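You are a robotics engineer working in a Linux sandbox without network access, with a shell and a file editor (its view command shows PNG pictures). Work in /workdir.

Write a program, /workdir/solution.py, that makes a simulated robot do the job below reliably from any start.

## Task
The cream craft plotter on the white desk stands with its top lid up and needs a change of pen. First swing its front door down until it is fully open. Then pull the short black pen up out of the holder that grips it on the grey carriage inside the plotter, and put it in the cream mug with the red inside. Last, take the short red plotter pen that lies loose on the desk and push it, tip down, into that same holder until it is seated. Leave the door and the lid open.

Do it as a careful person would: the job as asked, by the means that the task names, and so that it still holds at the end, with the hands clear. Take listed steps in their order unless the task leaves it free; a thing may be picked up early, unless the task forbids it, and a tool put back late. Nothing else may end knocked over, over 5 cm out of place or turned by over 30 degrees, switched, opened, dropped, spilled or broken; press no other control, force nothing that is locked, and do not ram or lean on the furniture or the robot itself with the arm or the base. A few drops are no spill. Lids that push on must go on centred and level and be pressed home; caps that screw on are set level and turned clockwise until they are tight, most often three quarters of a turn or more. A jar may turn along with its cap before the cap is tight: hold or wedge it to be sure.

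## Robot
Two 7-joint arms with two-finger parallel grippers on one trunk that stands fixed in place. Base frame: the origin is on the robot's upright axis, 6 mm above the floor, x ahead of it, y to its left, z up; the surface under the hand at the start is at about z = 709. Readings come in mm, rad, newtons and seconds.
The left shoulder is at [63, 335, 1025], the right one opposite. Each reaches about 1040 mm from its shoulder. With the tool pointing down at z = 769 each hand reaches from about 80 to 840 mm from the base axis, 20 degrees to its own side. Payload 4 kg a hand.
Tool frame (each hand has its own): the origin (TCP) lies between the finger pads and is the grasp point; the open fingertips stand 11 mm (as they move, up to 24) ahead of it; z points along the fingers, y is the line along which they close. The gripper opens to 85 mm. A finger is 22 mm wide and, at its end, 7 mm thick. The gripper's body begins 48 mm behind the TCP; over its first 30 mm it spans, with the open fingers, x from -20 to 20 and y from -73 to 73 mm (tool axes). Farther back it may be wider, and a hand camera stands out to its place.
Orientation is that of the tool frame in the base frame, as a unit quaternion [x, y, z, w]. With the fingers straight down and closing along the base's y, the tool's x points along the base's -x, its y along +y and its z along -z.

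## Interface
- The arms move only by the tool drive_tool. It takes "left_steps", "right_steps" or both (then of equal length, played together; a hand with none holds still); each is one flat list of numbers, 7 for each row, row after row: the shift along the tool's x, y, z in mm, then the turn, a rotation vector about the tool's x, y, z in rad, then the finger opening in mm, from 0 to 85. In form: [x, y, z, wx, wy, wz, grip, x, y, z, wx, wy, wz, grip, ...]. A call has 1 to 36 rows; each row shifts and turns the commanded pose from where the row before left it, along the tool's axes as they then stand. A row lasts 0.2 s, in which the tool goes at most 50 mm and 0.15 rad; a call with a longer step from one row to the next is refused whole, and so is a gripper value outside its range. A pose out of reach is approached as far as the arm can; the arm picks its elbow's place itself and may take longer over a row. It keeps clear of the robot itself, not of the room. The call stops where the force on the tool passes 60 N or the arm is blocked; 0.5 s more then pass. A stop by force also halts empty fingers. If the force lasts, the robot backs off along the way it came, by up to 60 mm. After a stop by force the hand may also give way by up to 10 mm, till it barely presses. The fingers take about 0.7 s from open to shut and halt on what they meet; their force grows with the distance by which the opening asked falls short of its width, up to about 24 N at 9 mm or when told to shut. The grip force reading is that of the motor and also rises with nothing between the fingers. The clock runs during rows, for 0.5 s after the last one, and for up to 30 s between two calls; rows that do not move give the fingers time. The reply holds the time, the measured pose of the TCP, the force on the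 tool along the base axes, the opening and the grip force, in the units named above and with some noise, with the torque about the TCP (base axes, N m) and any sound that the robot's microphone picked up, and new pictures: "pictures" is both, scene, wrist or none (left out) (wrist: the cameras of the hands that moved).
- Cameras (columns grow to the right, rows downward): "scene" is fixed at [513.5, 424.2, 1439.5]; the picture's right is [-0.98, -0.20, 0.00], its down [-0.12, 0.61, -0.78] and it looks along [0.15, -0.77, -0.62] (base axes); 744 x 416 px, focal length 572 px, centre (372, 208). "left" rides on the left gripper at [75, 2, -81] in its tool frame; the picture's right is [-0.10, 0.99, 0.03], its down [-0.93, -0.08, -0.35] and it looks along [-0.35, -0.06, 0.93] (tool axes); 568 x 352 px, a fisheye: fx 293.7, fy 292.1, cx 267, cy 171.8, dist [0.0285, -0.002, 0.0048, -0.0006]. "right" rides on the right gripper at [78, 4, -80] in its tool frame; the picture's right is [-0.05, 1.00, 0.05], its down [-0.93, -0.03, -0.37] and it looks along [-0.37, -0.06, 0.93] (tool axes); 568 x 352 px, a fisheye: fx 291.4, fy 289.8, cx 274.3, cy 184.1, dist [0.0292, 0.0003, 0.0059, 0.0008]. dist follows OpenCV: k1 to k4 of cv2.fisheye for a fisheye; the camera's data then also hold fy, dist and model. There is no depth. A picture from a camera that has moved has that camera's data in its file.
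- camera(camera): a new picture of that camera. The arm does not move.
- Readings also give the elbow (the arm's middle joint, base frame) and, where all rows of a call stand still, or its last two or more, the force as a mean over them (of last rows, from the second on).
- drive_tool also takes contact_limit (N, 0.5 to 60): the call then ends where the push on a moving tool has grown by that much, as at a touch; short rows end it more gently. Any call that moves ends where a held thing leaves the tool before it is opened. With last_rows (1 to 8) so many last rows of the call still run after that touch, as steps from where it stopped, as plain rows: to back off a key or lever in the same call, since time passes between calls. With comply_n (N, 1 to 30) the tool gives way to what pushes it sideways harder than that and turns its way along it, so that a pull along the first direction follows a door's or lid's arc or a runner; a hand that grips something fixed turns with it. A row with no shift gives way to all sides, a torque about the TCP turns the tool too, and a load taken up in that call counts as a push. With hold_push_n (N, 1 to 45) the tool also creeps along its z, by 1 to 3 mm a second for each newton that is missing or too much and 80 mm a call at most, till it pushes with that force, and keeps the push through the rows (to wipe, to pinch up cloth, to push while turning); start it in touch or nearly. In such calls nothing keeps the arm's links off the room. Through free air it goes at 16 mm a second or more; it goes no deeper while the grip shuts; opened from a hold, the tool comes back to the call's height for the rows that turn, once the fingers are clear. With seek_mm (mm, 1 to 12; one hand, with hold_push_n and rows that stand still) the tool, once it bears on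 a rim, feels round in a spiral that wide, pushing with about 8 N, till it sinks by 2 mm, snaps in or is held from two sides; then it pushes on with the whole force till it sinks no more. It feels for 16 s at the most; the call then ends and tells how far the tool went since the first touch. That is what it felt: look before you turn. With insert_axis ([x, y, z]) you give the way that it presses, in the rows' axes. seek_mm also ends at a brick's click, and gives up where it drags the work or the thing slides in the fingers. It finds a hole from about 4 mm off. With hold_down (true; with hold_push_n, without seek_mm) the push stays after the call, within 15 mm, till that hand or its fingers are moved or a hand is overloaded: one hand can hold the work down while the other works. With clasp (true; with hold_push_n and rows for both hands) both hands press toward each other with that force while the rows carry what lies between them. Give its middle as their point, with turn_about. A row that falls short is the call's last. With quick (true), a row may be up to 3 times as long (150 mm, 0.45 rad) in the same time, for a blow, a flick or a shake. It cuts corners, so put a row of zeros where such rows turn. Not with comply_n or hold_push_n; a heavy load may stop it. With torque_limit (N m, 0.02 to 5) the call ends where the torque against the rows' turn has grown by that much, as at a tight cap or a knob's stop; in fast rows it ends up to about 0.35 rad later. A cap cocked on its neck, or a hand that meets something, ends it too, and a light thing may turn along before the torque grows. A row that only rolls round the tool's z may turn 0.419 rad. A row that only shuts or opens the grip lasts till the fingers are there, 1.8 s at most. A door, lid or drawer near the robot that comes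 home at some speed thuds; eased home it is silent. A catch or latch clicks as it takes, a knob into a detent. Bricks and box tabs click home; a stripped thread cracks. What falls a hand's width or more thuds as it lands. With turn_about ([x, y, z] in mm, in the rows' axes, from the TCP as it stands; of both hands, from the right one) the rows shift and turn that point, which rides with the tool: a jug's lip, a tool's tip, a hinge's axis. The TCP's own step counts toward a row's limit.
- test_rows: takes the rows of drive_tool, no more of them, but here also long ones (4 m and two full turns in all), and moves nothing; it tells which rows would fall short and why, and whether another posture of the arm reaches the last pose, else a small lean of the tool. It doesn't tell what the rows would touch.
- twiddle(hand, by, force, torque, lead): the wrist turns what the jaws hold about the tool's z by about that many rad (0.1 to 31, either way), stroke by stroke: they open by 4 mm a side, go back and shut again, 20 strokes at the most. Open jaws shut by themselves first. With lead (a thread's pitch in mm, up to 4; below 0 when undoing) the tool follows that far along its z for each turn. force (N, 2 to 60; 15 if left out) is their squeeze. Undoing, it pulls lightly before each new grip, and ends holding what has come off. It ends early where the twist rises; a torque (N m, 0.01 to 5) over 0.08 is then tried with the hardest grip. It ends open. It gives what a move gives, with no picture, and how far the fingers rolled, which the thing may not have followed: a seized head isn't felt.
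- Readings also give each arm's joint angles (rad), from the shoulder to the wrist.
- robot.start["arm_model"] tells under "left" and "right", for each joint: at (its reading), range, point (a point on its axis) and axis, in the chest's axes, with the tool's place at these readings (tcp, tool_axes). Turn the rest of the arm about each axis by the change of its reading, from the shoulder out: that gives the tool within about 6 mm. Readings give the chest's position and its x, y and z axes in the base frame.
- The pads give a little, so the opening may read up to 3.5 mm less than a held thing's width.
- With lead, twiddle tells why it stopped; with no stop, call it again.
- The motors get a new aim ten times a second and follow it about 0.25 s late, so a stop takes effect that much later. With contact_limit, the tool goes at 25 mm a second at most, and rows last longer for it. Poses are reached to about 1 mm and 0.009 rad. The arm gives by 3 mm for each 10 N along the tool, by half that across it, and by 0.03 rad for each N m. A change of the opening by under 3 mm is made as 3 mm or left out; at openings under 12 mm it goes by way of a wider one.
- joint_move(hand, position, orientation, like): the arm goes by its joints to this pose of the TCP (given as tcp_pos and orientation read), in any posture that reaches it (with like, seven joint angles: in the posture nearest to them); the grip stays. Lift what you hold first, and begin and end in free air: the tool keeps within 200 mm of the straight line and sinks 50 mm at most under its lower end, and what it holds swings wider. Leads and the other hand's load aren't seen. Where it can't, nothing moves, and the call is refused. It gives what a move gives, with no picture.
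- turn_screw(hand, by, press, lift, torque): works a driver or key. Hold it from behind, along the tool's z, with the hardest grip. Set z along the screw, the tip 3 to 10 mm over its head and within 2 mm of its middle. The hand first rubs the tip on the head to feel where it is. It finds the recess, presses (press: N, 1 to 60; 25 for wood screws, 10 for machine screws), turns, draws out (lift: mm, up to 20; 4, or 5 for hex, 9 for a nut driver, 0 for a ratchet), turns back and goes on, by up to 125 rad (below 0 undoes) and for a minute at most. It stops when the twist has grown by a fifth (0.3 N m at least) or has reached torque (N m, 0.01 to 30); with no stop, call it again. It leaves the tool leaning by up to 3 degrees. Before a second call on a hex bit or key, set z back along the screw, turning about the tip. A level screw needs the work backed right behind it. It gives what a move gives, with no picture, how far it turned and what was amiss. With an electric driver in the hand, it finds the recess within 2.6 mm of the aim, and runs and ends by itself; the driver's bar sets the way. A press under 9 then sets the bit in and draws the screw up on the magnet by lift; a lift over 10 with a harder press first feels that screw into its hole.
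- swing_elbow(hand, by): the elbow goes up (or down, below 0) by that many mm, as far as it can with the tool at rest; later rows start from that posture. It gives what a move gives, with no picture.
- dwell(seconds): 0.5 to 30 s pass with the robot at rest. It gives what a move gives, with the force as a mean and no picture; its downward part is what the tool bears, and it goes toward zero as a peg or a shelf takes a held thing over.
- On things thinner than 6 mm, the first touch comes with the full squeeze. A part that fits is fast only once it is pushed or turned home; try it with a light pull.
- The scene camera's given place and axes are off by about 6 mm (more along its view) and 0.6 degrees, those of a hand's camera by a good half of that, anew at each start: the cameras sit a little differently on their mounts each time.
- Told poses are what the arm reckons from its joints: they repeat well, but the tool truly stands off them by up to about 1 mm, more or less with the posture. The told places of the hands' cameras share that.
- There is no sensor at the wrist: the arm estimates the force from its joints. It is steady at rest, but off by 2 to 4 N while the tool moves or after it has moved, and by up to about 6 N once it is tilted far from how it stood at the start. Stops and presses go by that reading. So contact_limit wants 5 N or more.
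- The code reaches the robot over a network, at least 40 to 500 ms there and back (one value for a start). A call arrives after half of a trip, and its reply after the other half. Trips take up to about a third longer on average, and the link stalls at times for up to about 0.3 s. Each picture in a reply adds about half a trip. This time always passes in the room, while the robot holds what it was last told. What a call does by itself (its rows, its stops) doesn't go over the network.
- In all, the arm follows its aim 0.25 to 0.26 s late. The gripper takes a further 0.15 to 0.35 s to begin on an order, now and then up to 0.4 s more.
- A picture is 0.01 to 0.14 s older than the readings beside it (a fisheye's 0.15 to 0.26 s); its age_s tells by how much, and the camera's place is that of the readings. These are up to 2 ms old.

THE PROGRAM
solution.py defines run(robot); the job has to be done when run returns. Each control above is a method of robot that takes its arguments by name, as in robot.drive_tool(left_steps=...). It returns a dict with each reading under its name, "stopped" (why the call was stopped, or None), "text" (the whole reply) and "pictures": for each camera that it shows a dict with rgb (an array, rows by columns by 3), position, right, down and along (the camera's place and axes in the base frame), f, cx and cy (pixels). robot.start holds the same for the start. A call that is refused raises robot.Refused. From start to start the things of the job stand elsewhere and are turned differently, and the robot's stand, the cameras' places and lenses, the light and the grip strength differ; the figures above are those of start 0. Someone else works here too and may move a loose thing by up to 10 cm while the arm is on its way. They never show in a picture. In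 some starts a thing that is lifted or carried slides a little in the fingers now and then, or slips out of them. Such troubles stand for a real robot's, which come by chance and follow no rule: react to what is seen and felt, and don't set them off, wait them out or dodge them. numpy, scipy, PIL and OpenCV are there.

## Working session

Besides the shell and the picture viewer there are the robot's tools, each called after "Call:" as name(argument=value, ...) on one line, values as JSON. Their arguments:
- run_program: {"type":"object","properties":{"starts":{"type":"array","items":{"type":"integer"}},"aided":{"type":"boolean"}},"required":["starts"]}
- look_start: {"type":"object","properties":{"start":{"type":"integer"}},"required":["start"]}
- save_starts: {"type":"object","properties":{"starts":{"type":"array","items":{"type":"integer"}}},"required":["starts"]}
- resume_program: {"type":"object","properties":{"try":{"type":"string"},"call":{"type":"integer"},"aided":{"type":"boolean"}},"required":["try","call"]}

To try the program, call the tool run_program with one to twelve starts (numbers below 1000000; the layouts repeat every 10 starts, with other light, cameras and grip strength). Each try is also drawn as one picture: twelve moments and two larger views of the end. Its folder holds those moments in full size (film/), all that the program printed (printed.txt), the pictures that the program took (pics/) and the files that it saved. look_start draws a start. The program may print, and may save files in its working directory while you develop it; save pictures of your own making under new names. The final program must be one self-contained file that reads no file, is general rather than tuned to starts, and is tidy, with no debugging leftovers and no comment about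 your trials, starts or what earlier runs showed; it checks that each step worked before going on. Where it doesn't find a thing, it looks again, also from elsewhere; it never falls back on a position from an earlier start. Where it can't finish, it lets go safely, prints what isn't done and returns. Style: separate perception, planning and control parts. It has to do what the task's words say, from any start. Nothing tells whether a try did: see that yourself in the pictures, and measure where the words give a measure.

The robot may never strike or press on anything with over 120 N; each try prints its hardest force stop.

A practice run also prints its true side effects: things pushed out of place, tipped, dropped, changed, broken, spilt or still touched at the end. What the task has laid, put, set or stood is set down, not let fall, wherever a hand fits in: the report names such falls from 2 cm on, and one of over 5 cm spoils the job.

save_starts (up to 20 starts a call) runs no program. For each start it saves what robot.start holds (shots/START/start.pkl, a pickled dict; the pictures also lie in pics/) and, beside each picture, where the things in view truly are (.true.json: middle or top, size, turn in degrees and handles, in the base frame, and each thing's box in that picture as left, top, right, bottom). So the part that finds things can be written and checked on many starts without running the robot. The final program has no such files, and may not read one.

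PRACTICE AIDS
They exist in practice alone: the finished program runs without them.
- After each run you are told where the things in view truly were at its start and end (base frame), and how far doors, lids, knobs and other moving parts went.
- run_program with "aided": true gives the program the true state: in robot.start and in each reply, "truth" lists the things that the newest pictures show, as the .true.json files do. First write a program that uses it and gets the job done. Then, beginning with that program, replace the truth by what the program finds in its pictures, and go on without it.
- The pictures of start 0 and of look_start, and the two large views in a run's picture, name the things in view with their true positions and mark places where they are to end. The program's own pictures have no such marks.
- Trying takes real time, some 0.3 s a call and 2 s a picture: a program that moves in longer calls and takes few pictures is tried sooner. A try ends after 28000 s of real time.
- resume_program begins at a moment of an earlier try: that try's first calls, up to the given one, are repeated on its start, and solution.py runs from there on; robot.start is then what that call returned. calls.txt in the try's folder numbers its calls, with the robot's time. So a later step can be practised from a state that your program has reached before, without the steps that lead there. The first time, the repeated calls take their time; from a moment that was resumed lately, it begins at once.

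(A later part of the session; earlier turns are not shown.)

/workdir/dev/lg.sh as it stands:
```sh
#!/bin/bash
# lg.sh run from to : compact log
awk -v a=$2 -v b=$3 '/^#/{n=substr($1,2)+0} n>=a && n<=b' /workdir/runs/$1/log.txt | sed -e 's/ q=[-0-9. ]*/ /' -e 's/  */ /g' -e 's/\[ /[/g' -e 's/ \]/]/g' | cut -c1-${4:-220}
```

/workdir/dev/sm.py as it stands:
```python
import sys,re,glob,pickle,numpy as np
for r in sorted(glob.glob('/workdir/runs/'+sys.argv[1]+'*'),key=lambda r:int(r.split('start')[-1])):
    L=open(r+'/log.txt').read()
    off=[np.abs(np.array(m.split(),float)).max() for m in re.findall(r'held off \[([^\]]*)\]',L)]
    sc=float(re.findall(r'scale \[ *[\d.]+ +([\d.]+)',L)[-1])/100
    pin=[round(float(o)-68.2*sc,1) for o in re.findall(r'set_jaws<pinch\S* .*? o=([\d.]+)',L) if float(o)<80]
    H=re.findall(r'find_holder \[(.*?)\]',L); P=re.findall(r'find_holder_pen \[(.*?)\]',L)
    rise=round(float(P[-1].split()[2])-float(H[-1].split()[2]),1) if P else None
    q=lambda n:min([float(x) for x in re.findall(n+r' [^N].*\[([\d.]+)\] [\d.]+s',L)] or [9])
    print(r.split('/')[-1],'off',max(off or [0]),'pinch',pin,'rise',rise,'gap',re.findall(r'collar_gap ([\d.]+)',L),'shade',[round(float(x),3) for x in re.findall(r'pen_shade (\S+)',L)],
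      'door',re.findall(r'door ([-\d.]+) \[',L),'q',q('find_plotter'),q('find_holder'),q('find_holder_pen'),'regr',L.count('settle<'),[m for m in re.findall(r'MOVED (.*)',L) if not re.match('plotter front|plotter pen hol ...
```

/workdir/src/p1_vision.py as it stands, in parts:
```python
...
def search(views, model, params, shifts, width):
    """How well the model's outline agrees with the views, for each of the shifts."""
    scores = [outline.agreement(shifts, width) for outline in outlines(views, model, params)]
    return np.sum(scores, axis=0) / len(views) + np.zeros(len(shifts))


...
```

Call:
run_program(starts=[32,42,52,46,41,49], aided=true)

```text
start 32: the program ran to its end; ended at 457 s after 282 calls; force stops 0; side effects: none; picture: runs/025_start32/film.png
truly, at the start (base frame, mm): plotter front door middle [822.0, 279.0, 797.0], turned to 0.0 degrees (shut 0.0, open 88.0); plotter pen middle [956.0, 220.0, 799.0], turned -49.0 degrees; heart mug middle [843.0, -91.0, 781.0], turned 43.0 degrees; plotter pen middle [821.0, -276.0, 736.0], turned 41.0 degrees; pen holder top [956.0, 220.0, 757.0], turned -49.0 degrees
truly, at the end (base frame, mm): plotter front door middle [784.0, 246.0, 749.0], turned to 88.0 degrees (shut 0.0, open 88.0); heart mug middle [843.0, -91.0, 781.0], turned 43.0 degrees; plotter pen middle [956.0, 220.0, 799.0], turned 20.0 degrees; pen holder top [956.0, 220.0, 757.0], turned -49.0 degrees; tablet cover middle [469.0, 445.0, 739.0], turned to -0.0 degrees (shut 0.0, open 150.0); padded floral pouch middle [332.0, 627.0, 758.0]; tablet middle [469.0, 445.0, 732.0], turned -53.0 degrees; spiral coloring book middle [333.0, 626.0, 738.0], turned -57.0 degrees; drawing pad middle [333.0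, 623.0, 730.0], turned -56.0 degrees
truly, parts that move: plotter front door turns from 0 (shut) to 88 (open) degrees: 0 at the start, 0 to 88 on the way, 88 at the end; plotter power key slides from 0 (shut) to 2 (open) mm: -0 at the start, -0 to -0 on the way, -0 at the end; plotter lid turns from 0 (shut) to 92 (open) degrees: 92 at the start, 92 to 92 on the way, 92 at the end; plotter heart key slides from 0 (shut) to 2 (open) mm: -0 at the start, -0 to -0 on the way, -0 at the end; plotter pen holder slides from 0 (shut) to 9 (open) mm: -0 at the start, -0 to 8.8 on the way, 0 at the end; plotter slider slides from -34 (shut) to 34 (open) mm: 0 at the start, -1 to 8.6 on the way, 0.7 at the end; plotter star key slides from 0 (shut) to 2 (open) mm: -0 at the start, -0 to -0 on the way, -0 at the end; plotter carriage slides from 0 (shut) to 283 (open) mm: 0 at the start, 0 to 0.1 on the way, 0 at the end
Trouble: the red pen didn't go into the holder.
The pen is changed.

start 42: the program ran to its end; ended at 406 s after 251 calls; force stops 0; side effects: none; picture: runs/025_start42/film.png
truly, at the start (base frame, mm): plotter front door middle [822.0, 279.0, 797.0], turned to 0.0 degrees (shut 0.0, open 88.0); plotter pen middle [956.0, 220.0, 799.0], turned -49.0 degrees; heart mug middle [843.0, -91.0, 781.0], turned 43.0 degrees; plotter pen middle [821.0, -276.0, 736.0], turned 41.0 degrees; pen holder top [956.0, 220.0, 757.0], turned -49.0 degrees; tablet cover middle [469.0, 445.0, 739.0], turned to -0.0 degrees (shut 0.0, open 150.0); tablet middle [469.0, 445.0, 732.0], turned -53.0 degrees; vinyl scraper card middle [729.0, 490.0, 837.0], turned -56.0 degrees; stiff dust cover middle [571.0, 670.0, 881.0], turned -49.0 degrees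; weeding pick middle [755.0, 487.0, 855.0], turned -64.0 degrees
truly, at the end (base frame, mm): plotter front door middle [784.0, 246.0, 749.0], turned to 88.0 degrees (shut 0.0, open 88.0); heart mug middle [843.0, -91.0, 781.0], turned 43.0 degrees; plotter pen middle [961.0, 225.0, 795.0], turned 38.0 degrees; pen holder top [961.0, 225.0, 753.0], turned -49.0 degrees; tablet cover middle [469.0, 445.0, 739.0], turned to -0.0 degrees (shut 0.0, open 150.0); padded floral pouch middle [332.0, 627.0, 758.0]; tablet middle [469.0, 445.0, 732.0], turned -53.0 degrees; spiral coloring book middle [333.0, 626.0, 738.0], turned -57.0 degrees; drawing pad middle [333.0, 623.0, 730.0], turned -56.0 degrees
truly, parts that move: plotter front door turns from 0 (shut) to 88 (open) degrees: 0 at the start, 0 to 88 on the way, 88 at the end; tablet cover turns from 0 (shut) to 150 (open) degrees: -0 at the start, -0 to -0 on the way, -0 at the end; plotter power key slides from 0 (shut) to 2 (open) mm: -0 at the start, -0 to -0 on the way, -0 at the end; plotter lid turns from 0 (shut) to 92 (open) degrees: 92 at the start, 92 to 92 on the way, 92 at the end; plotter heart key slides from 0 (shut) to 2 (open) mm: -0 at the start, -0 to -0 on the way, -0 at the end; plotter pen holder slides from 0 (shut) to 9 (open) mm: -0 at the start, -0 to 8.8 on the way, 4.4 at the end; plotter slider slides from -34 (shut) to 34 (open) mm: 0 at the start, -3.6 to 8.1 on the way, 7.6 at the end; plotter star key slides from 0 (shut) to 2 (open) mm: -0 at the start, -0 to -0 on the way, -0 at the end
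The pen is changed.

start 52: the program ran to its end; ended at 412 s after 229 calls; force stops 0; side effects: none; picture: runs/025_start52/film.png
truly, at the start (base frame, mm): plotter front door middle [822.0, 279.0, 797.0], turned to 0.0 degrees (shut 0.0, open 88.0); plotter pen middle [956.0, 220.0, 799.0], turned -49.0 degrees; heart mug middle [843.0, -91.0, 781.0], turned 43.0 degrees; plotter pen middle [821.0, -276.0, 736.0], turned 41.0 degrees; pen holder top [956.0, 220.0, 757.0], turned -49.0 degrees; tablet cover middle [469.0, 445.0, 739.0], turned to -0.0 degrees (shut 0.0, open 150.0); tablet middle [469.0, 445.0, 732.0], turned -53.0 degrees
truly, at the end (base frame, mm): plotter front door middle [784.0, 246.0, 749.0], turned to 88.0 degrees (shut 0.0, open 88.0); heart mug middle [843.0, -91.0, 781.0], turned 43.0 degrees; plotter pen middle [956.0, 221.0, 799.0], turned 29.0 degrees; pen holder top [957.0, 221.0, 757.0], turned -49.0 degrees; tablet cover middle [469.0, 445.0, 739.0], turned to -0.0 degrees (shut 0.0, open 150.0); padded floral pouch middle [332.0, 627.0, 758.0]; tablet middle [469.0, 445.0, 732.0], turned -53.0 degrees; spiral coloring book middle [333.0, 626.0, 738.0], turned -57.0 degrees; drawing pad middle [333.0, 623.0, 730.0], turned -56.0 degrees
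truly, parts that move: plotter front door turns from 0 (shut) to 88 (open) degrees: 0 at the start, 0 to 88 on the way, 88 at the end; tablet cover turns from 0 (shut) to 150 (open) degrees: -0 at the start, -0 to -0 on the way, -0 at the end; plotter power key slides from 0 (shut) to 2 (open) mm: -0 at the start, -0 to -0 on the way, -0 at the end; plotter lid turns from 0 (shut) to 92 (open) degrees: 92 at the start, 92 to 92 on the way, 92 at the end; plotter heart key slides from 0 (shut) to 2 (open) mm: -0 at the start, -0 to -0 on the way, -0 at the end; plotter pen holder slides from 0 (shut) to 9 (open) mm: -0 at the start, -0 to 8.8 on the way, 0.3 at the end; plotter slider slides from -34 (shut) to 34 (open) mm: 0 at the start, -1.7 to 1.2 on the way, 1.2 at the end; plotter star key slides from 0 (shut) to 2 (open) mm: -0 at the start, -0 to -0 on the way, -0 at the end
The pen is changed.

start 46: the program ran to its end; ended at 324 s after 217 calls; force stops 0; side effects: none; picture: runs/025_start46/film.png
truly, at the start (base frame, mm): plotter front door middle [857.0, 232.0, 775.0], turned to 0.0 degrees (shut 0.0, open 88.0); plotter pen middle [989.0, 180.0, 777.0], turned -47.0 degrees; heart mug middle [877.0, -131.0, 759.0], turned -135.0 degrees; plotter pen middle [822.0, -263.0, 716.0], turned 45.0 degrees; pen holder top [989.0, 180.0, 736.0], turned -47.0 degrees; tablet cover middle [508.0, 380.0, 718.0], turned to -0.0 degrees (shut 0.0, open 150.0); tablet middle [508.0, 380.0, 712.0], turned -51.0 degrees
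truly, at the end (base frame, mm): plotter front door middle [822.0, 199.0, 728.0], turned to 88.0 degrees (shut 0.0, open 88.0); heart mug middle [877.0, -131.0, 759.0], turned -135.0 degrees; plotter pen middle [988.0, 179.0, 777.0], turned -59.0 degrees; pen holder top [989.0, 179.0, 736.0], turned -47.0 degrees; stiff dust cover middle [598.0, 603.0, 857.0], turned -47.0 degrees; padded floral pouch middle [368.0, 552.0, 737.0]; spiral coloring book middle [368.0, 551.0, 717.0], turned -55.0 degrees; drawing pad middle [368.0, 548.0, 710.0], turned -54.0 degrees
truly, parts that move: plotter front door turns from 0 (shut) to 88 (open) degrees: 0 at the start, 0 to 88 on the way, 88 at the end; tablet cover turns from 0 (shut) to 150 (open) degrees: -0 at the start, -0 to -0 on the way, -0 at the end; plotter power key slides from 0 (shut) to 2 (open) mm: -0 at the start, -0 to -0 on the way, -0 at the end; plotter lid turns from 0 (shut) to 92 (open) degrees: 92 at the start, 92 to 92 on the way, 92 at the end; plotter heart key slides from 0 (shut) to 2 (open) mm: -0 at the start, -0 to -0 on the way, -0 at the end; plotter pen holder slides from 0 (shut) to 9 (open) mm: -0 at the start, -0 to 8.5 on the way, -0 at the end; plotter slider slides from -33 (shut) to 33 (open) mm: 0 at the start, -1.4 to 0.6 on the way, -0.7 at the end; plotter star key slides from 0 (shut) to 2 (open) mm: -0 at the start, -0 to -0 on the way, -0 at the end
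The pen is changed.

start 41: the program ran to its end; ended at 293 s after 180 calls; force stops 0; side effects: none; picture: runs/025_start41/film.png
truly, at the start (base frame, mm): plotter front door middle [802.0, 55.0, 750.0], turned to 0.0 degrees (shut 0.0, open 88.0); plotter pen middle [851.0, -75.0, 752.0], turned -94.0 degrees; heart mug middle [549.0, -197.0, 733.0], turned -5.0 degrees; plotter pen middle [420.0, -312.0, 692.0], turned -13.0 degrees; pen holder top [851.0, -75.0, 712.0], turned -94.0 degrees; grid craft mat middle [652.0, 85.0, 686.0], turned -94.0 degrees; headphone cord middle [458.0, -343.0, 687.0]; headphones middle [573.0, -375.0, 698.0], turned -98.0 degrees; lamp head middle [841.0, -257.0, 1162.0], turned to 0.0 degrees (shut -20.0, open 35.0); headphone jack plug middle [482.0, -426.0, 688.0], turned -99.0 degrees; birthday coupon middle [352.0, -368.0, 686.0], its own corners [[357.0, -307.0, 685.0], [295.0, -390.0, 686.0], [346.0, -429.0, 685.0], [409.0, -346.0, 685.0]], 100% lying open; store flyer middle [328.0, -339.0, 685.0], its own corners [[351.0, -263.0, 685.0], [251.0, -359.0, 685.0], [305.0, -416.0, 685.0], [405.0, -320.0, 685.0]], 100% lying open; receipt middle [330.0, -366.0, 686.0], its own corners [[334.0, -312.0, 686.0], [282.0, -394.0, 685.0], [326.0, -421.0, 685.0], [377.0, -339.0, 685.0]], 100% lying open; plotter star key middle [812.0, -179.0, 811.0], slid to -0.0 (shut 0.0, open 2.0); glasses case flap middle [366.0, -483.0, 725.0], turned to -0.0 degrees (shut 0.0, open 140.0); candle lid middle [543.0, -547.0, 761.0], turned -156.0 degrees
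truly, at the end (base frame, mm): plotter front door middle [755.0, 59.0, 705.0], turned to 88.0 degrees (shut 0.0, open 88.0); plotter pen middle [528.0, -195.0, 698.0], turned -146.0 degrees; heart mug middle [549.0, -197.0, 733.0], turned -5.0 degrees; plotter pen middle [850.0, -74.0, 752.0], turned 46.0 degrees; pen holder top [850.0, -74.0, 712.0], turned -94.0 degrees; glasses case flap middle [366.0, -483.0, 725.0], turned to -0.0 degrees (shut 0.0, open 140.0); glasses case middle [368.0, -476.0, 705.0], turned -100.0 degrees; candle lid middle [543.0, -547.0, 761.0], turned -156.0 degrees; receipt middle [330.0, -366.0, 686.0], its own corners [[334.0, -312.0, 686.0], [282.0, -394.0, 685.0], [326.0, -421.0, 685.0], [377.0, -339.0, 685.0]], 100% lying open; birthday coupon middle [356.0, -368.0, 686.0], its own corners [[363.0, -307.0, 685.0], [298.0, -387.0, 686.0], [348.0, -428.0, 685.0], [413.0, -348.0, 685.0]], 100% lying open
truly, parts that move: plotter front door turns from 0 (shut) to 88 (open) degrees: 0 at the start, 0 to 88 on the way, 88 at the end; lamp head turns from -20 (shut) to 35 (open) degrees: 0 at the start, 0 to 0 on the way, 0 at the end; plotter star key slides from 0 (shut) to 2 (open) mm: -0 at the start, -0 to -0 on the way, -0 at the end; glasses case flap turns from 0 (shut) to 140 (open) degrees: -0 at the start, -0 to -0 on the way, -0 at the end; tablet cover turns from 0 (shut) to 150 (open) degrees: -0 at the start, -0 to -0 on the way, -0 at the end; plotter lid turns from 0 (shut) to 92 (open) degrees: 92 at the start, 92 to 92 on the way, 92 at the end; plotter power key slides from 0 (shut) to 2 (open) mm: -0 at the start, -0 to -0 on the way, -0 at the end; plotter heart key slides from 0 (shut) to 2 (open) mm: -0 at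 the start, -0 to -0 on the way, -0 at the end
The pen is changed.

start 49: the program ran to its end; ended at 286 s after 190 calls; force stops 0; side effects: none; picture: runs/025_start49/film.png
truly, at the start (base frame, mm): plotter front door middle [843.0, 116.0, 797.0], turned to 0.0 degrees (shut 0.0, open 88.0); plotter pen middle [901.0, -19.0, 799.0], turned -92.0 degrees; heart mug middle [672.0, -140.0, 773.0], turned 169.0 degrees; plotter pen middle [463.0, -289.0, 735.0], turned -2.0 degrees; pen holder top [901.0, -19.0, 757.0], turned -92.0 degrees; store flyer middle [359.0, -320.0, 728.0], its own corners [[380.0, -238.0, 728.0], [278.0, -344.0, 728.0], [338.0, -401.0, 728.0], [439.0, -296.0, 728.0]], 100% lying open; birthday coupon middle [385.0, -345.0, 729.0], its own corners [[388.0, -281.0, 728.0], [326.0, -371.0, 728.0], [382.0, -410.0, 728.0], [445.0, -320.0, 728.0]], 100% lying open; headphone cord middle [507.0, -339.0, 729.0]; receipt middle [362.0, -348.0, 728.0], its own corners [[364.0, -290.0, 728.0], [312.0, -379.0, 728.0], [360.0, -406.0, 728.0], [411.0, -318.0, 728.0]], 100% lying open; headphones middle [620.0, -346.0, 741.0], turned -96.0 degrees; glasses case flap middle [405.0, -472.0, 772.0], turned to -0.0 degrees (shut 0.0, open 140.0)
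truly, at the end (base frame, mm): plotter front door middle [793.0, 118.0, 749.0], turned to 88.0 degrees (shut 0.0, open 88.0); heart mug middle [672.0, -140.0, 773.0], turned 169.0 degrees; plotter pen middle [902.0, -17.0, 799.0], turned 10.0 degrees; pen holder top [903.0, -18.0, 757.0], turned -92.0 degrees; glasses case flap middle [405.0, -472.0, 772.0], turned to -0.0 degrees (shut 0.0, open 140.0); glasses case middle [406.0, -464.0, 751.0], turned -98.0 degrees; envelope middle [266.0, -488.0, 736.0], its own corners [[238.0, -404.0, 736.0], [200.0, -546.0, 736.0], [294.0, -571.0, 736.0], [332.0, -430.0, 736.0]], 100% lying open; padded mailer middle [261.0, -485.0, 731.0]; receipt middle [362.0, -348.0, 728.0], its own corners [[364.0, -290.0, 728.0], [312.0, -379.0, 728.0], [360.0, -406.0, 728.0], [411.0, -318.0, 728.0]], 100% lying open; birthday coupon middle [391.0, -346.0, 729.0], its own corners [[395.0, -281.0, 728.0], [332.0, -371.0, 729.0], [387.0, -410.0, 728.0], [450.0, -321.0, 728.0]], 100% lying open; store flyer middle [359.0, -320.0, 728.0], its own corners [[380.0, -238.0, 728.0], [278.0, -344.0, 728.0], [338.0, -401.0, 728.0], [439.0, -296.0, 728.0]], 100% lying open; gift tag middle [367.0, -552.0, 728.0], turned -102.0 degrees; candle lid middle [594.0, -530.0, 806.0], turned -154.0 degrees; mint box middle [513.0, -486.0, 733.0], turned -60.0 degrees; headphone jack plug middle [520.0, -435.0, 730.0], turned -112.0 degrees; desk lamp key middle [503.0, -572.0, 739.0], slid to -0.0 (shut 0.0, open 2.0)
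truly, parts that move: plotter front door turns from 0 (shut) to 88 (open) degrees: 0 at the start, 0 to 88 on the way, 88 at the end; glasses case flap turns from 0 (shut) to 140 (open) degrees: -0 at the start, -0 to -0 on the way, -0 at the end; plotter lid turns from 0 (shut) to 92 (open) degrees: 92 at the start, 92 to 92 on the way, 92 at the end; plotter power key slides from 0 (shut) to 2 (open) mm: -0 at the start, -0 to -0 on the way, -0 at the end; plotter pen holder slides from 0 (shut) to 9 (open) mm: -0 at the start, -0 to 8.8 on the way, -0 at the end; plotter heart key slides from 0 (shut) to 2 (open) mm: -0 at the start, -0 to -0 on the way, -0 at the end; plotter slider slides from -34 (shut) to 34 (open) mm: 0 at the start, -0.2 to 4.1 on the way, 2.2 at the end; plotter star key slides from 0 (shut) to 2 (open) mm: -0 at the start, -0 to -0 on the way, -0 at the end
The pen is changed.
```

```bash
cd /workdir; python3 dev/sm.py 025; grep -h "PEN AT" runs/025*/log.txt | wc -l; grep -n "insert_red" runs/025_start32/log.txt | head -1
```

```text
025_start32 off 7.3 pinch [0.0] rise -1.1 gap ['13.0', '2.25'] shade [0.08] door ['-0.1', '87.5', '87.4'] q 0.98 0.77 0.77 regr 2 ['plotter slider [978.0, 207.0, 801.0] [971.0, 202.0, 801.0]']
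025_start41 off 1.6 pinch [-0.6] rise -1.3 gap ['13.25', '2.25'] shade [0.188] door ['0.1', '88.1'] q 0.99 0.75 0.92 regr 0 ['birthday coupon [352.0, -368.0, 686.0] [356.0, -367.0, 686.0]', 'headphone jack plug [482.0, -426.0, 688.0] [480.0, -422.0, 688.0]']
025_start42 off 3.8 pinch [-9.1, -0.2] rise -7.1 gap ['16.0', '2.75', '2.25'] shade [0.089] door ['-0.3', '87.1'] q 0.99 0.79 0.88 regr 1 ['plotter slider [967.0, 204.0, 801.0] [977.0, 207.0, 801.0]', 'plotter carriage [997.0, 229.0, 804.0] [1000.0, 225.0, 804.0]']
025_start46 off 2.9 pinch [-0.4] rise -1.5 gap ['14.0', '0.25'] shade [0.106] door ['0.0', '87.7'] q 0.97 0.79 0.85 regr 0 ['weeding pick [784.0, 432.0, 831.0] [783.0, 436.0, 828.0]']
025_start49 off 2.6 pinch [-1.9] rise -1.9 gap ['13.0', '2.5'] shade [0.114] door ['-0.0', '87.7'] q 0.96 0.75 0.79 regr 0 ['birthday coupon [385.0, -345.0, 729.0] [391.0, -346.0, 729.0]']
025_start52 off 5.2 pinch [-0.5] rise -2.7 gap ['13.5', '1.25'] shade [0.083] door ['-0.1', '88.3'] q 0.96 0.75 0.78 regr 1 []
18
162:#160 t=256 l raise_elbow<travel<insert_red_pen p=[-177.3   37.1   85.3] F=[-2  0  1] o=10.9 ez=1236 q=3.0 -1.1 2.5 1.1 -2.6 -1.2 1.9 !! held off [ 2.1 -2.3 -2.3] tilt 94 vs 94
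```

```bash
cd /workdir && dev/lg.sh 025_start32 150 182 200; echo; grep -n "MOVED weeding" -B3 -A3 runs/025_start46/log.txt | cut -c1-200
```

```text
#150 t=240 l move<travel<pick_up p=[-174.3 39.8 140.5] F=[-1 1 1] o=85.2 ez=1230 
#151 pic left pickup
 find_lying_pen [643.4 170.3 736.3] dir [-71.4 -69.6 7.5] s 1.009 [1.0, 0.81] 0.3s
#152 t=243 l set_jaws<pick_up<bring p=[-175. 39.8 140.4] F=[-1 1 1] o=22.4 ez=1231 
#153 t=244 l move<pick_up<bring p=[-177.5 36.4 60.1] F=[-2 0 0] o=22.4 ez=1193 
#154 pic left pickup
 find_lying_pen [642.6 170.2 736.3] dir [-71.4 -69.7 6.9] s 1.039 [0.99, 0.82] 0.3s
#155 t=249 l feel<pick_up<bring p=[-177.3 37.7 29.6] F=[-1 -1 1] o=22.4 ez=1180 !! stopped in row 19 (left hand): the force on the tool changed by as much as was asked; the commanded pose now lies on 
#156 t=250 l move<pick_up<bring p=[-177.3 37.7 29.6] F=[0 -1 0] o=22.4 ez=1180 
#157 t=252 l set_jaws<grasp<pick_up p=[-177.4 37.6 29.9] F=[0 -2 0] o=10.9 ez=1181 
#158 pic left pickup
 red_extent [-45.2 24.5] [] 0.0s
#159 t=254 l move<pick_up<bring p=[-177.4 37.3 85.5] F=[0 0 -1] o=10.9 ez=1207 !! held off [2.3 -2.2 -2.1] tilt 94 vs 94
#160 t=256 l raise_elbow<travel<insert_red_pen p=[-177.3 37.1 85.3] F=[-2 0 1] o=10.9 ez=1236 !! held off [2.1 -2.3 -2.3] tilt 94 vs 94
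#162 t=260 l move<travel<insert_red_pen p=[-21. -89.9 162.6] F=[-2 -2 0] o=10.4 ez=1078 !! held off [0.5 -0.4 -6.7] tilt 1 vs 0
#163 t=262 l move<insert_red_pen<seat_red_pen p=[43.9 -118.9 148.3] F=[-1 -1 1] o=10.4 ez=1043 !! held off [0.8 -0. -6.] tilt 1 vs 0
#164 t=263 l move<insert_red_pen<seat_red_pen p=[42. -119.4 148.4] F=[-1 -2 1] o=10.4 ez=1042 !! held off [0.6 0.4 -6.2] tilt 1 vs 0
#165 pic left insertredpen
 red_extent [-46.2 24.5] [] 0.0s
#166 t=265 l press<insert_red_pen<seat_red_pen p=[42.6 -120.2 141.1] F=[-2 0 1] o=10.4 ez=1036 !! held off [-0.1 -0. -7.] tilt 1 vs 0
#167 t=266 l press<insert_red_pen<seat_red_pen p=[41.9 -119.4 133.] F=[-3 -1 0] o=10.4 ez=1026 !! held off [-0. 0.4 -6.1] tilt 1 vs 0
 MOVED plotter pen holder [955.0, 219.0, 782.0] [956.0, 220.0, 776.0]
#168 t=267 l press<insert_red_pen<seat_red_pen p=[42.4 -119.4 126.9] F=[-1 -2 3] o=10.4 ez=1021 !! held off [0.1 -0.3 -6.4] tilt 1 vs 0
#169 t=268 l press<insert_red_pen<seat_red_pen p=[45. -119.2 126.8] F=[-3 0 10] o=10.4 ez=1014 !! held off [-0.1 0.6 -6.7] tilt 2 vs 1
#170 t=269 l press<insert_red_pen<seat_red_pen p=[46.9 -119. 126.4] F=[-3 0 16] o=10.4 ez=1010 !! held off [0.1 -0.1 -7.2] tilt 3 vs 2
#171 t=270 l press<insert_red_pen<seat_red_pen p=[49. -118.8 126.2] F=[-3 2 24] o=10.4 ez=1001 !! held off [0.1 0.6 -7.3] tilt 3 vs 3
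 MOVED plotter slider [978.0, 207.0, 801.0] [971.0, 202.0, 801.0]
 MOVED plotter pen holder [962.0, 225.0, 776.0] [956.0, 220.0, 776.0]
#172 t=272 l press<insert_red_pen<seat_red_pen p=[42.3 -120. 127.2] F=[-2 -1 2] o=10.4 ez=1011 !! held off [-0.2 0. -6.7] tilt 1 vs 0
#173 pic left insertredpen
 red_extent [-45.8 25.] [] 0.0s
#174 t=273 l move<insert_red_pen<seat_red_pen p=[43.1 -119.6 147.3] F=[-2 -1 1] o=10.4 ez=1026 !! held off [0.8 0.4 -7.2] tilt 1 vs 0
#175 t=274 l move<insert_red_pen<seat_red_pen p=[42. -119.7 148.8] F=[-2 -1 0] o=10.4 ez=1027 !! held off [0.3 -0.1 -7.1] tilt 0 vs 0
#176 t=276 l move<insert_red_pen<seat_red_pen p=[-20.3 -89.6 162.8] F=[-3 -1 1] o=10.4 ez=1049 !! held off [0.2 -0.4 -6.3] tilt 1 vs 0
#177 t=278 l raise_elbow<travel<lay_down p=[-20.6 -90. 162.9] F=[-1 -1 2] o=10.4 ez=1074 !! left hand out of reach, approached as far as the arm can: row 1 !! held off [0.1 -0.9 -6.1] tilt 1 vs 0
#179 t=282 l move<travel<lay_down p=[-180.6 -4.1 91.3] F=[0 -2 0] o=10.4 ez=1084 !! held off [2.5 -1.9 -2.2] tilt 94 vs 95
#180 t=283 l move<travel<lay_down p=[-177.8 -3.4 91.8] F=[-1 -1 0] o=10.4 ez=1084 !! held off [2.9 -2.9 -2.7] tilt 94 vs 95
#181 t=288 l feel<lay_down<recover p=[-179.5 -4.9 29.6] F=[-2 0 2] o=10.4 ez=1046 !! held off [1.9 -3. -1.8] tilt 93 vs 95
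#182 t=289 l move<lay_down<recover p=[-179.5 -4.9 29.6] F=[-2 0 2] o=10.4 ez=1046 !! held off [2. -3.1 -1.8] tilt 93 vs 95

34-#35 t=46 l feel<pry_door<open_door p=[ -5.5 170.1 115.6] F=[-1 -1 -4] o=60.3 ez=1261 q=0.1 1.0 -0.3 1.3 1.2 1.0 0.3
35-#36 t=48 l set_jaws<pry_door<open_door p=[ -5.6 170.  115.7] F=[ 0  0 -3] o=40.3 ez=1260 q=0.1 1.0 -0.3 1.3 1.2 1.0 0.3
36-   MOVED plotter front door [857.0, 232.0, 775.0] [851.0, 227.0, 775.0]
37:   MOVED weeding pick [784.0, 432.0, 831.0] [783.0, 436.0, 828.0]
38-#37 t=52 l move<pry_door<open_door p=[-14.2 173.7 114.8] F=[ 0 -1 -4] o=40.3 ez=1301 q=-0.0 0.9 -0.3 1.7 1.6 0.6 0.3
39-#38 t=54 l set_jaws<pry_door<open_door p=[-14.1 173.6 114.8] F=[-1 -1 -4] o=60.3 ez=1301 q=-0.0 0.9 -0.3 1.7 1.6 0.6 0.3
40-   MOVED plotter front door [851.0, 227.0, 775.0] [822.0, 199.0, 728.0]
```

```bash
cd /workdir && n=$(grep "press<insert" runs/025_start42/log.txt | head -1 | cut -d' ' -f1 | tr -d '#'); dev/lg.sh 025_start42 $((n-3)) 250 170 | grep -v "pic left\|travel<inspect"
```

```text
#153 t=250 l move<insert_red_pen<seat_red_pen p=[43.2 -122. 148.3] F=[0 -3 -3] o=10.9 ez=1039 !! held off [-0.5 0.3 -2.7] tilt 0 vs 0
#154 t=251 l move<insert_red_pen<seat_red_pen p=[44. -123.1 146.9] F=[1 -2 -4] o=10.9 ez=1036 !! held off [-0.2 -0.2 -3.1] tilt 0 vs 0
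 red_extent [-45.8 43.5] [] 0.0s
#156 t=252 l press<insert_red_pen<seat_red_pen p=[43.7 -122.7 138.9] F=[0 -3 -3] o=10.9 ez=1030 !! held off [-0.2 -0.2 -3.6] tilt 0 vs 0
#157 t=253 l press<insert_red_pen<seat_red_pen p=[43.6 -122.9 130.8] F=[1 -2 -2] o=10.9 ez=1020 !! held off [-0.1 -0.1 -2.6] tilt 0 vs 0
 MOVED plotter pen holder [956.0, 220.0, 785.0] [955.0, 220.0, 779.0]
#158 t=254 l press<insert_red_pen<seat_red_pen p=[44.5 -122.5 123.] F=[1 -2 -2] o=10.9 ez=1014 !! held off [0.7 0.6 -3.3] tilt 1 vs 0
#159 t=255 l press<insert_red_pen<seat_red_pen p=[45.4 -121. 118.] F=[2 -2 0] o=10.9 ez=1012 !! held off [0.8 0.3 -3.8] tilt 0 vs 0
#160 t=256 l press<insert_red_pen<seat_red_pen p=[45.3 -120.9 117.7] F=[2 -2 0] o=10.9 ez=1012 !! left hand out of reach, approached as far as the arm can: row 1 (row 1: 
#161 t=257 l press<insert_red_pen<seat_red_pen p=[44.4 -119.9 112.3] F=[1 -2 0] o=10.9 ez=1008 !! held off [0.5 0.2 -3.4] tilt 0 vs 0
#162 t=258 l press<insert_red_pen<seat_red_pen p=[44.9 -119.7 108.9] F=[2 -4 1] o=10.9 ez=1007 !! left hand out of reach, approached as far as the arm can: row 2 (row 2: 
#163 t=259 l press<insert_red_pen<seat_red_pen p=[45.1 -117.6 100.5] F=[0 -3 1] o=10.9 ez=1004 !! held off [0.4 0.5 -3.4] tilt 0 vs 0
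 MOVED plotter pen holder [950.0, 223.0, 776.0] [950.0, 221.0, 785.0]
#164 t=261 l press<insert_red_pen<seat_red_pen p=[44. -119.1 110.] F=[2 -3 -10] o=10.9 ez=1014 !! held off [0.2 -0.4 -2.8] tilt 1 vs 1
 red_extent [-46.5 21.5] [] 0.0s
#166 t=264 l set_jaws<release<insert_red_pen p=[44.9 -119. 112.1] F=[0 -3 -4] o=17.2 ez=1015 
#167 t=265 l move<insert_red_pen<seat_red_pen p=[43. -121.9 149.6] F=[1 -2 -4] o=17.2 ez=1035 
#168 t=266 l move<insert_red_pen<seat_red_pen p=[43.3 -122.2 147.9] F=[1 -2 -4] o=17.2 ez=1033 
#169 t=268 l move<insert_red_pen<seat_red_pen p=[-19.8 -92.6 162.5] F=[2 -3 -4] o=17.2 ez=1059 
#170 t=270 l set_jaws<inspect_holder<measure_seat p=[-19.8 -92.6 162.1] F=[2 -2 -3] o=85.3 ez=1059 
#171 t=272 l raise_elbow<travel<gets_to p=[-20. -92.7 162.8] F=[1 -3 -4] o=85.3 ez=1070 !! left hand out of reach, approached as far as the arm can: row 1
#173 t=274 l move<travel<gets_to p=[9.9 -109.6 118.6] F=[0 -1 -2] o=85.3 ez=1115 
#174 t=275 l move<travel<gets_to p=[8.3 -109.4 119.5] F=[0 -1 -2] o=85.3 ez=1116 
#176 t=277 l raise_elbow<travel<gets_to p=[7.8 -109.1 119.5] F=[-1 -1 -2] o=85.3 ez=1168 !! left hand out of reach, approached as far as the arm can: row 1
#178 t=278 l move<travel<gets_to p=[3.4 -90.1 116.6] F=[0 -2 -3] o=85.3 ez=1157 
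#180 t=280 l raise_elbow<travel<gets_to p=[2.9 -90.8 117.2] F=[1 -1 -2] o=85.3 ez=1197 
#182 t=282 l move<travel<gets_to p=[0.3 -111.5 87.5] F=[2 -2 -3] o=85.3 ez=1003 
#183 t=283 l move<travel<gets_to p=[0.1 -113.4 87.2] F=[0 -3 -2] o=85.3 ez=998 
#184 t=284 l raise_elbow<travel<gets_to p=[0.2 -113.4 87.5] F=[0 -3 -2] o=85.3 ez=998 !! left hand out of reach, approached as far as the arm can: row 1
 find_holder [952.6 222.2 799.1] [0.82] 0.5s
 find_holder_pen [952.5 222.3 814.5] dir [-0. -0. -100.] s 1.025 [0.97] 0.1s
 collar_gap 16.0 [] 0.0s
#186 t=288 l set_jaws<push_down<pinch_home p=[0.2 -113.3 87.4] F=[1 -3 -2] o=22.1 ez=998 
#187 t=289 l raise_elbow<travel<push_down p=[0.1 -113.4 87.4] F=[0 -3 -2] o=22.1 ez=998 !! left hand out of reach, approached as far as the arm can: row 1
#189 t=291 l move<travel<push_down p=[12.9 -105.5 178.4] F=[-1 -1 -3] o=22.1 ez=1104 
#190 t=294 l feel<push_down<pinch_home p=[50.5 -121.8 134.2] F=[-1 0 -2] o=22.1 ez=1068 
#191 t=296 l set_jaws<grasp<push_down p=[51. -121.7 135.] F=[0 0 -1] o=10.9 ez=1069 
 MOVED plotter pen holder [950.0, 222.0, 785.0] [950.0, 222.0, 777.0]
#192 t=297 l press<push_down<pinch_home p=[50.7 -121.4 127.6] F=[0 -1 0] o=10.9 ez=1064 !! held off [-1.6 0. -0.4] tilt 1 vs 0
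#193 t=298 l press<push_down<pinch_home p=[51.4 -121.7 122.4] F=[0 -1 1] o=10.9 ez=1061 !! held off [-1.7 -0.9 -0.9] tilt 1 vs 0
#194 t=299 l press<push_down<pinch_home p=[51.4 -121.5 114.6] F=[0 -1 2] o=10.9 ez=1057 !! held off [-2. -0.6 -0.9] tilt 1 vs 0
#195 t=300 l press<push_down<pinch_home p=[51.2 -121.4 114.7] F=[1 0 0] o=10.9 ez=1057 !! held off [-1.9 -0.7 -0.6] tilt 1 vs 0
#196 t=301 l feel<push_down<pinch_home p=[51.1 -121.4 114.7] F=[1 0 0] o=10.9 ez=1057 !! held off [-1.7 -0.7 -0.4] tilt 1 vs 0
#197 t=303 l set_jaws<release<push_down p=[51. -121.2 113.9] F=[1 -1 -3] o=17.7 ez=1056 
#198 t=305 l move<push_down<pinch_home p=[12.9 -105.7 178.5] F=[0 0 -3] o=17.7 ez=1104 
 plan_pinch cost 0.2 arm y 334 [] 0.0s
#199 t=307 l set_jaws<pinch_home<seat_red_pen p=[13.1 -105.6 178.5] F=[0 0 -3] o=85.3 ez=1104 
#200 t=309 l raise_elbow<travel<pinch_home p=[12.7 -105.6 178.9] F=[0 -1 -2] o=85.3 ez=1190 !! left hand out of reach, approached as far as the arm can: row 1
#201 test left hand would fall short: row 4 (row 4: joint 1 at its end (1 is at the shoulder); short by 6.0 mm and 0.14 rad; another posture of the arm reaches the last p
#202 test left hand would fall short: row 4 (row 4: joint 1 at its end (1 is at the shoulder); short by 6.0 mm and 0.14 rad; another posture of the arm reaches the last p
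#203 test left hand would fall short: row 4 (row 4: joint 1 at its end (1 is at the shoulder); short by 6.0 mm and 0.14 rad; another posture of the arm reaches the last p
#204 test left hand would fall short: row 5 (row 5: joint 1 at its end (1 is at the shoulder); short by 6.0 mm and 0.14 rad; another posture of the arm reaches the last p
#205 test left hand would fall short: row 4 (row 4: joint 1 at its end (1 is at the shoulder); short by 6.0 mm and 0.14 rad; another posture of the arm reaches the last p
#206 test left hand would fall short: row 5 (row 5: joint 1 at its end (1 is at the shoulder); short by 6.0 mm and 0.14 rad; another posture of the arm reaches the last p
#207 t=312 l regroup<travel<pinch_home p=[12.6 -105.7 200.4] F=[0 -1 -3] o=85.3 ez=1199 
#208 t=315 l regroup<travel<pinch_home p=[-238.7 18.5 279.4] F=[0 -2 -3] o=85.3 ez=1335 
#209 t=324 l settle<regroup<travel p=[-239.5 19. 279.5] F=[0 1 -2] o=85.3 ez=1412 
#211 t=327 l move<travel<pinch_home p=[10.2 -97.4 102.2] F=[0 -1 -3] o=85.3 ez=1071 
#212 t=328 l move<travel<pinch_home p=[9.3 -96.8 100.8] F=[0 -1 -3] o=85.3 ez=1070 
#213 t=333 l feel<pinch_home<seat_red_pen p=[57.4 -124.2 74.9] F=[0 -1 -2] o=85.3 ez=1065 
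 MOVED plotter pen holder [951.0, 222.0, 776.0] [961.0, 225.0, 778.0]
 MOVED plotter slider [967.0, 204.0, 801.0] [977.0, 207.0, 801.0]
 MOVED plotter carriage [997.0, 229.0, 804.0] [1000.0, 225.0, 804.0]
#214 t=335 l set_jaws<pinch_home<seat_red_pen p=[57.1 -123.8 78.5] F=[0 -1 0] o=60.8 ez=1071 
#215 t=337 l set_jaws<pinch_home<seat_red_pen p=[57.4 -123.7 75.1] F=[-1 0 -4] o=85.3 ez=1062 
#216 t=339 l move<pinch_home<seat_red_pen p=[9.8 -97.8 102.2] F=[1 -1 -3] o=85.3 ez=1076 
#217 t=340 l move<pinch_home<seat_red_pen p=[9.8 -98. 100.1] F=[1 0 -4] o=85.3 ez=1075 
#218 t=345 l raise_elbow<travel<gets_to p=[9.8 -98.1 100.2] F=[0 0 -3] o=85.3 ez=1180 
#220 t=350 l move<travel<gets_to p=[5.2 -111. 122.3] F=[-1 0 -4] o=85.3 ez=1082 
#221 t=351 l move<travel<gets_to p=[6.9 -111.5 121.] F=[0 -1 -2] o=85.3 ez=1084 
#223 t=357 l raise_elbow<travel<gets_to p=[6.9 -111.7 121.2] F=[1 0 -2] o=85.3 ez=1186 
#225 t=359 l move<travel<gets_to p=[2.4 -87.4 119.3] F=[0 -2 -3] o=85.3 ez=1046 
#226 t=360 l raise_elbow<travel<gets_to p=[2.5 -87.3 118.4] F=[0 -1 -2] o=85.3 ez=1092 
#228 t=364 l raise_elbow<travel<gets_to p=[2.6 -87.3 118.5] F=[1 -2 -2] o=85.3 ez=1209 
#230 t=366 l move<travel<gets_to p=[-0.6 -109. 89.7] F=[0 -1 -4] o=85.3 ez=1069 
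 find_holder [959.8 224.3 797.6] [0.81] 0.5s
 find_holder_pen [959.8 224.4 789.1] dir [-0. -0. -100.] s 1.025 [0.94] 0.2s
 collar_gap 2.75 [] 0.0s
 plan_pinch cost 0.3 arm y 334 [] 0.0s
#232 t=369 l raise_elbow<travel<pinch_home p=[-0.5 -109. 90.1] F=[-1 -2 -5] o=85.3 ez=1111 
#234 t=375 l move<travel<pinch_home p=[15.3 -99.5 98.2] F=[0 0 -4] o=85.3 ez=1193 
#235 t=378 l feel<pinch_home<seat_red_pen p=[62.3 -126.8 72.3] F=[-1 0 -2] o=85.3 ez=1140 
#236 t=384 l set_jaws<pinch_home<seat_red_pen p=[62.1 -126.2 73.4] F=[-1 0 -1] o=69.7 ez=1141 
#237 t=386 l set_jaws<pinch_home<seat_red_pen p=[62.2 -126.2 73.2] F=[-1 -1 -2] o=85.3 ez=1141 
#238 t=388 l move<pinch_home<seat_red_pen p=[15. -100.3 98.4] F=[1 -1 -4] o=85.3 ez=1192 
#240 t=393 l move<travel<gets_to p=[15.2 -109.2 120.3] F=[-1 -2 -3] o=85.3 ez=1176 
#243 t=395 l move<travel<gets_to p=[9. -89.9 117.3] F=[0 -1 -3] o=85.3 ez=1187 
#246 t=397 l move<travel<gets_to p=[6.9 -112.8 87.5] F=[1 -2 -3] o=85.3 ez=1095 
#247 t=398 l move<travel<gets_to p=[6.4 -112.2 88.9] F=[0 -1 -4] o=85.3 ez=1096 
 find_holder [961. 224.4 797.2] [0.79] 0.5s
 find_holder_pen [961. 224.5 790.1] dir [-0. -0. -100.] s 1.025 [0.97] 0.2s
 collar_gap 2.25 [] 0.0s
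#250 t=404 l move<travel<withdraw p=[-272.5 443. 401.4] F=[0 1 -1] o=85.3 ez=1376 
```

```bash
cd /workdir && cat > dev/post.py <<'E'
import sys,re,glob,numpy as np
for r in sorted(glob.glob('/workdir/runs/'+sys.argv[1]+'*')):
    try: L=open(r+'/log.txt').read().split('\n')
    except: continue
    qi=None; prev=''; lift=''
    for l in L:
        m=re.search(r' q=([-\d. ]+)',l)
        if 'find_holder [' in l: qi=re.search(r' q=([-\d. ]+)',prev).group(1)
        if 'move<pick_up' in l and 'held off' in l: lift=re.search(r'held off (\[.*?\])',l).group(1)
        if 'press<insert' in l and 'press<' not in prev:
            print(r[14:].replace('_start',' '),'| insp',qi.strip(),'| ins',re.search(r' q=([-\d. ]+)',prev).group(1).strip(),re.search(r'ez=\d+',prev).group(0),'lift',re.sub(' +',' ',lift),'off',re.sub(' +',' ',re.search(r'held off (\[.*?\])',prev).group(1)))
        if m: prev=l
E
python3 dev/post.py '02[1235]'; grep " l " runs/025_start32/log.txt | sed -n '58,84p' | sed -e 's/ p=.* q=/ /' -e 's/!!.*//'
```

```text
021 12 | insp 0.8 1.5 0.7 1.0 -1.9 -0.7 0.8 | ins 3.1 -1.6 2.2 1.1 -0.1 -1.3 1.0 ez=1036 lift [ 1.6 -0.1 -1.7] off [ 1.5 -0.4 -0.6]
021 4 | insp 0.5 1.4 -0.1 1.3 -0.4 -0.9 0.3 | ins 0.3 1.5 -0.2 0.9 0.2 -0.8 -0.0 ez=1069 lift [-0.3 -0.8 0.2] off [ 0.6 -0.9 0.8]
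021 5 | insp 0.4 1.3 -0.0 1.3 -0.4 -0.9 0.2 | ins -0.0 1.6 -0.8 0.9 0.4 -0.7 0.5 ez=1032 lift [ 2.2 -1.2 -1.5] off [ 2.4 -1.2 -2.6]
021 6 | insp 0.4 1.4 -0.2 1.0 2.2 1.1 -2.4 | ins 0.2 1.5 -0.4 0.9 2.8 1.0 -2.5 ez=1064 lift [ 2.1 -1.2 -2.7] off [ 2.6 -2. -3. ]
022 30 | insp 0.6 1.2 0.1 1.5 -1.0 -1.1 0.3 | ins 0.9 2.1 2.1 1.1 -1.0 0.5 -1.3 ez=814 lift [ 0. -1.1 1.2] off [-0.6 -1.2 1.9]
022 31 | insp 0.6 1.3 -0.1 1.5 -0.4 -1.1 0.2 | ins 1.1 2.0 1.8 1.0 -0.3 0.6 -1.7 ez=858 lift [-1.6 0.4 0.5] off [-1.5 0.5 0.6]
022 32 | insp 0.8 1.5 0.7 1.0 -1.9 -0.7 0.7 | ins 0.8 1.9 1.7 1.1 -2.6 -0.0 0.7 ez=887 lift [ 0.6 -0.1 -2. ] off [ 6.1 2. -1.6]
022 32 | insp 0.6 1.4 0.1 1.0 1.8 1.1 -2.4 | ins 0.2 1.3 -0.0 1.2 2.7 1.0 -2.9 ez=1138 lift [ 0.1 1.3 -1.9] off [ 0.3 -0.1 -0.9]
022 32 | insp 0.8 1.4 0.7 1.1 -1.9 -0.7 0.7 | ins 0.8 1.9 1.9 1.0 -0.5 0.4 -1.5 ez=879 lift [-0. -0.5 -1.6] off [ 3.7 2.5 -0.9]
022 32 | insp 1.0 2.0 1.9 1.1 -1.0 0.6 -1.1 | ins 0.6 1.4 0.8 1.3 -0.3 -0.9 -0.6 ez=1080 lift [ 1. 1.4 -1.7] off [ 4.7 1.3 -0.5]
022 33 | insp 0.6 1.2 0.0 1.6 -0.4 -1.1 0.1 | ins 1.1 1.9 1.8 1.0 -0.4 0.5 -1.6 ez=880 lift [-0.6 -1.1 2.5] off [-1.4 0.5 2.7]
022 34 | insp 0.5 1.4 -0.1 1.3 -0.4 -0.9 0.2 | ins 0.3 1.5 -0.2 0.9 0.2 -0.8 -0.0 ez=1068 lift [-0.6 -0.2 -1.4] off [ 0.8 1.9 -0.9]
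022 35 | insp 0.3 1.4 -0.1 1.2 -0.0 -0.8 0.1 | ins 0.1 1.5 -0.5 0.9 0.3 -0.7 0.3 ez=1065 lift [ 1.4 0.2 -2. ] off [-0.6 -1. -2.4]
022 36 | insp 0.4 1.5 -0.2 0.9 2.1 1.1 -2.4 | ins 0.2 1.5 -0.3 0.9 2.7 1.0 -2.5 ez=1069 lift [ 0.8 0.9 -1.5] off [ 1. 0.1 -0.7]
022 38 | insp 0.2 1.3 -0.2 1.4 0.1 -1.0 0.2 | ins 1.0 2.0 2.0 0.8 -0.7 0.3 -1.5 ez=851 lift [ 1.7 -0.7 -1.2] off [ 1.3 0.1 -1. ]
022 39 | insp 0.4 1.2 -0.1 1.6 -0.3 -1.1 0.2 | ins 1.0 2.0 2.0 1.0 -0.7 0.4 -1.4 ez=860 lift [ 2.1 0.7 -1.7] off [ 1.6 0.9 -1.6]
023 30 | insp 0.9 1.3 0.6 1.5 -1.2 -0.7 0.1 | ins 0.7 1.4 0.4 1.0 1.7 1.0 -2.6 ez=1080 lift [ 1.5 -0. -0.2] off [ 0.9 -0.3 -0.6]
023 37 | insp 0.4 1.3 -0.2 1.6 -0.5 -1.3 0.3 | ins 1.1 1.7 1.2 0.9 1.1 0.5 -2.6 ez=973 lift [-1.6 -0.2 2.4] off [-1.4 0.1 2.6]
023 38 | insp 0.7 1.3 0.2 1.5 -0.6 -0.9 0.1 | ins 1.0 1.6 1.0 0.8 1.4 0.5 -2.7 ez=987 lift [-0.4 0.2 2. ] off [-0.6 0.9 2. ]
025 32 | insp 0.8 1.4 0.6 1.0 -1.9 -0.7 0.7 | ins 3.1 -1.5 2.2 1.1 -0.1 -1.3 1.0 ez=1042 lift [ 2.3 -2.2 -2.1] off [ 0.6 0.4 -6.2]
025 32 | insp 0.8 1.5 0.7 1.1 -1.9 -0.7 0.7 | ins 0.5 1.3 0.4 1.2 -0.5 -0.9 -0.1 ez=1120 lift [ 0.9 3. -1.4] off [ 4.2 0.4 -0.5]
025 41 | insp 0.5 1.4 -0.3 1.5 -0.3 -1.2 0.4 | ins 0.9 1.5 0.5 1.0 1.5 1.0 -2.5 ez=1044 lift [ 0.5 -0.1 -0.1] off [-0.1 -0.3 -0.9]
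025 42 | insp 0.7 1.4 0.7 1.3 -0.9 -0.6 -0.1 | ins 3.1 -1.6 2.2 1.1 3.0 1.3 -2.2 ez=1036 lift [ 1.8 -0.2 -1.4] off [-0.2 -0.2 -3.1]
025 46 | insp 0.4 1.5 -0.3 0.9 2.2 1.1 -2.4 | ins 0.6 1.5 0.7 1.0 -0.9 -0.7 0.0 ez=1047 lift [ 0.1 0.1 -2.8] off [ 2.2 -0. -1.3]
025 49 | insp 0.5 1.2 -0.1 1.5 -0.3 -1.1 0.2 | ins 1.0 1.6 0.9 0.9 1.3 0.6 -2.6 ez=1027 lift [-0.1 -0.2 -0.2] off [ 0.6 -0.6 -0.1]
025 52 | insp 0.6 1.4 0.0 1.0 -1.4 -1.1 0.8 | ins 0.8 1.9 1.7 1.1 -2.8 -0.0 0.9 ez=884 lift [ 0.7 0.3 -0.3] off [0.3 0.6 0.2]
#150 t=240 l move<travel<pick_up 3.0 -1.1 2.2 1.0 -2.4 -1.4 1.8
#152 t=243 l set_jaws<pick_up<bring 3.0 -1.1 2.2 1.0 -2.4 -1.4 1.8
#153 t=244 l move<pick_up<bring 3.0 -1.2 2.2 1.1 -2.4 -1.3 1.8
#155 t=249 l feel<pick_up<bring 3.0 -1.2 2.3 1.1 -2.3 -1.2 1.7 
#156 t=250 l move<pick_up<bring 3.0 -1.2 2.3 1.1 -2.3 -1.2 1.7
#157 t=252 l set_jaws<grasp<pick_up 3.0 -1.2 2.3 1.1 -2.3 -1.2 1.7
#159 t=254 l move<pick_up<bring 3.0 -1.1 2.2 1.1 -2.4 -1.3 1.8 
#160 t=256 l raise_elbow<travel<insert_red_pen 3.0 -1.1 2.5 1.1 -2.6 -1.2 1.9 
#162 t=260 l move<travel<insert_red_pen 3.1 -1.5 2.3 1.4 -0.2 -1.5 0.9 
#163 t=262 l move<insert_red_pen<seat_red_pen 3.1 -1.5 2.2 1.1 -0.1 -1.3 1.0 
#164 t=263 l move<insert_red_pen<seat_red_pen 3.1 -1.5 2.2 1.1 -0.1 -1.3 1.0 
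#166 t=265 l press<insert_red_pen<seat_red_pen 3.1 -1.6 2.2 1.1 -0.1 -1.3 1.0 
#167 t=266 l press<insert_red_pen<seat_red_pen 3.1 -1.6 2.2 1.1 -0.1 -1.3 1.0 
#168 t=267 l press<insert_red_pen<seat_red_pen 3.1 -1.6 2.2 1.1 -0.1 -1.3 1.0 
#169 t=268 l press<insert_red_pen<seat_red_pen 3.1 -1.6 2.2 1.1 -0.1 -1.3 1.0 
#170 t=269 l press<insert_red_pen<seat_red_pen 3.1 -1.6 2.2 1.1 -0.1 -1.3 1.0 
#171 t=270 l press<insert_red_pen<seat_red_pen 3.1 -1.6 2.2 1.1 -0.0 -1.3 1.0 
#172 t=272 l press<insert_red_pen<seat_red_pen 3.0 -1.6 2.2 1.1 -0.1 -1.3 1.0 
#174 t=273 l move<insert_red_pen<seat_red_pen 3.0 -1.6 2.1 1.1 -0.1 -1.3 1.0 
#175 t=274 l move<insert_red_pen<seat_red_pen 3.0 -1.6 2.1 1.1 -0.1 -1.3 1.0 
#176 t=276 l move<insert_red_pen<seat_red_pen 3.0 -1.5 2.1 1.4 -0.1 -1.5 1.0 
#177 t=278 l raise_elbow<travel<lay_down 3.1 -1.5 2.3 1.4 -0.2 -1.5 0.9 
#179 t=282 l move<travel<lay_down 3.0 -1.4 1.5 0.9 -1.7 -1.7 1.1 
#180 t=283 l move<travel<lay_down 3.0 -1.4 1.5 0.9 -1.7 -1.7 1.1 
#181 t=288 l feel<lay_down<recover 2.9 -1.5 1.5 1.0 -1.7 -1.6 1.1 
#182 t=289 l move<lay_down<recover 2.9 -1.5 1.5 1.0 -1.7 -1.6 1.1 
#183 t=291 l set_jaws<release<lay_down 2.9 -1.5 1.5 1.0 -1.7 -1.6 1.1
```

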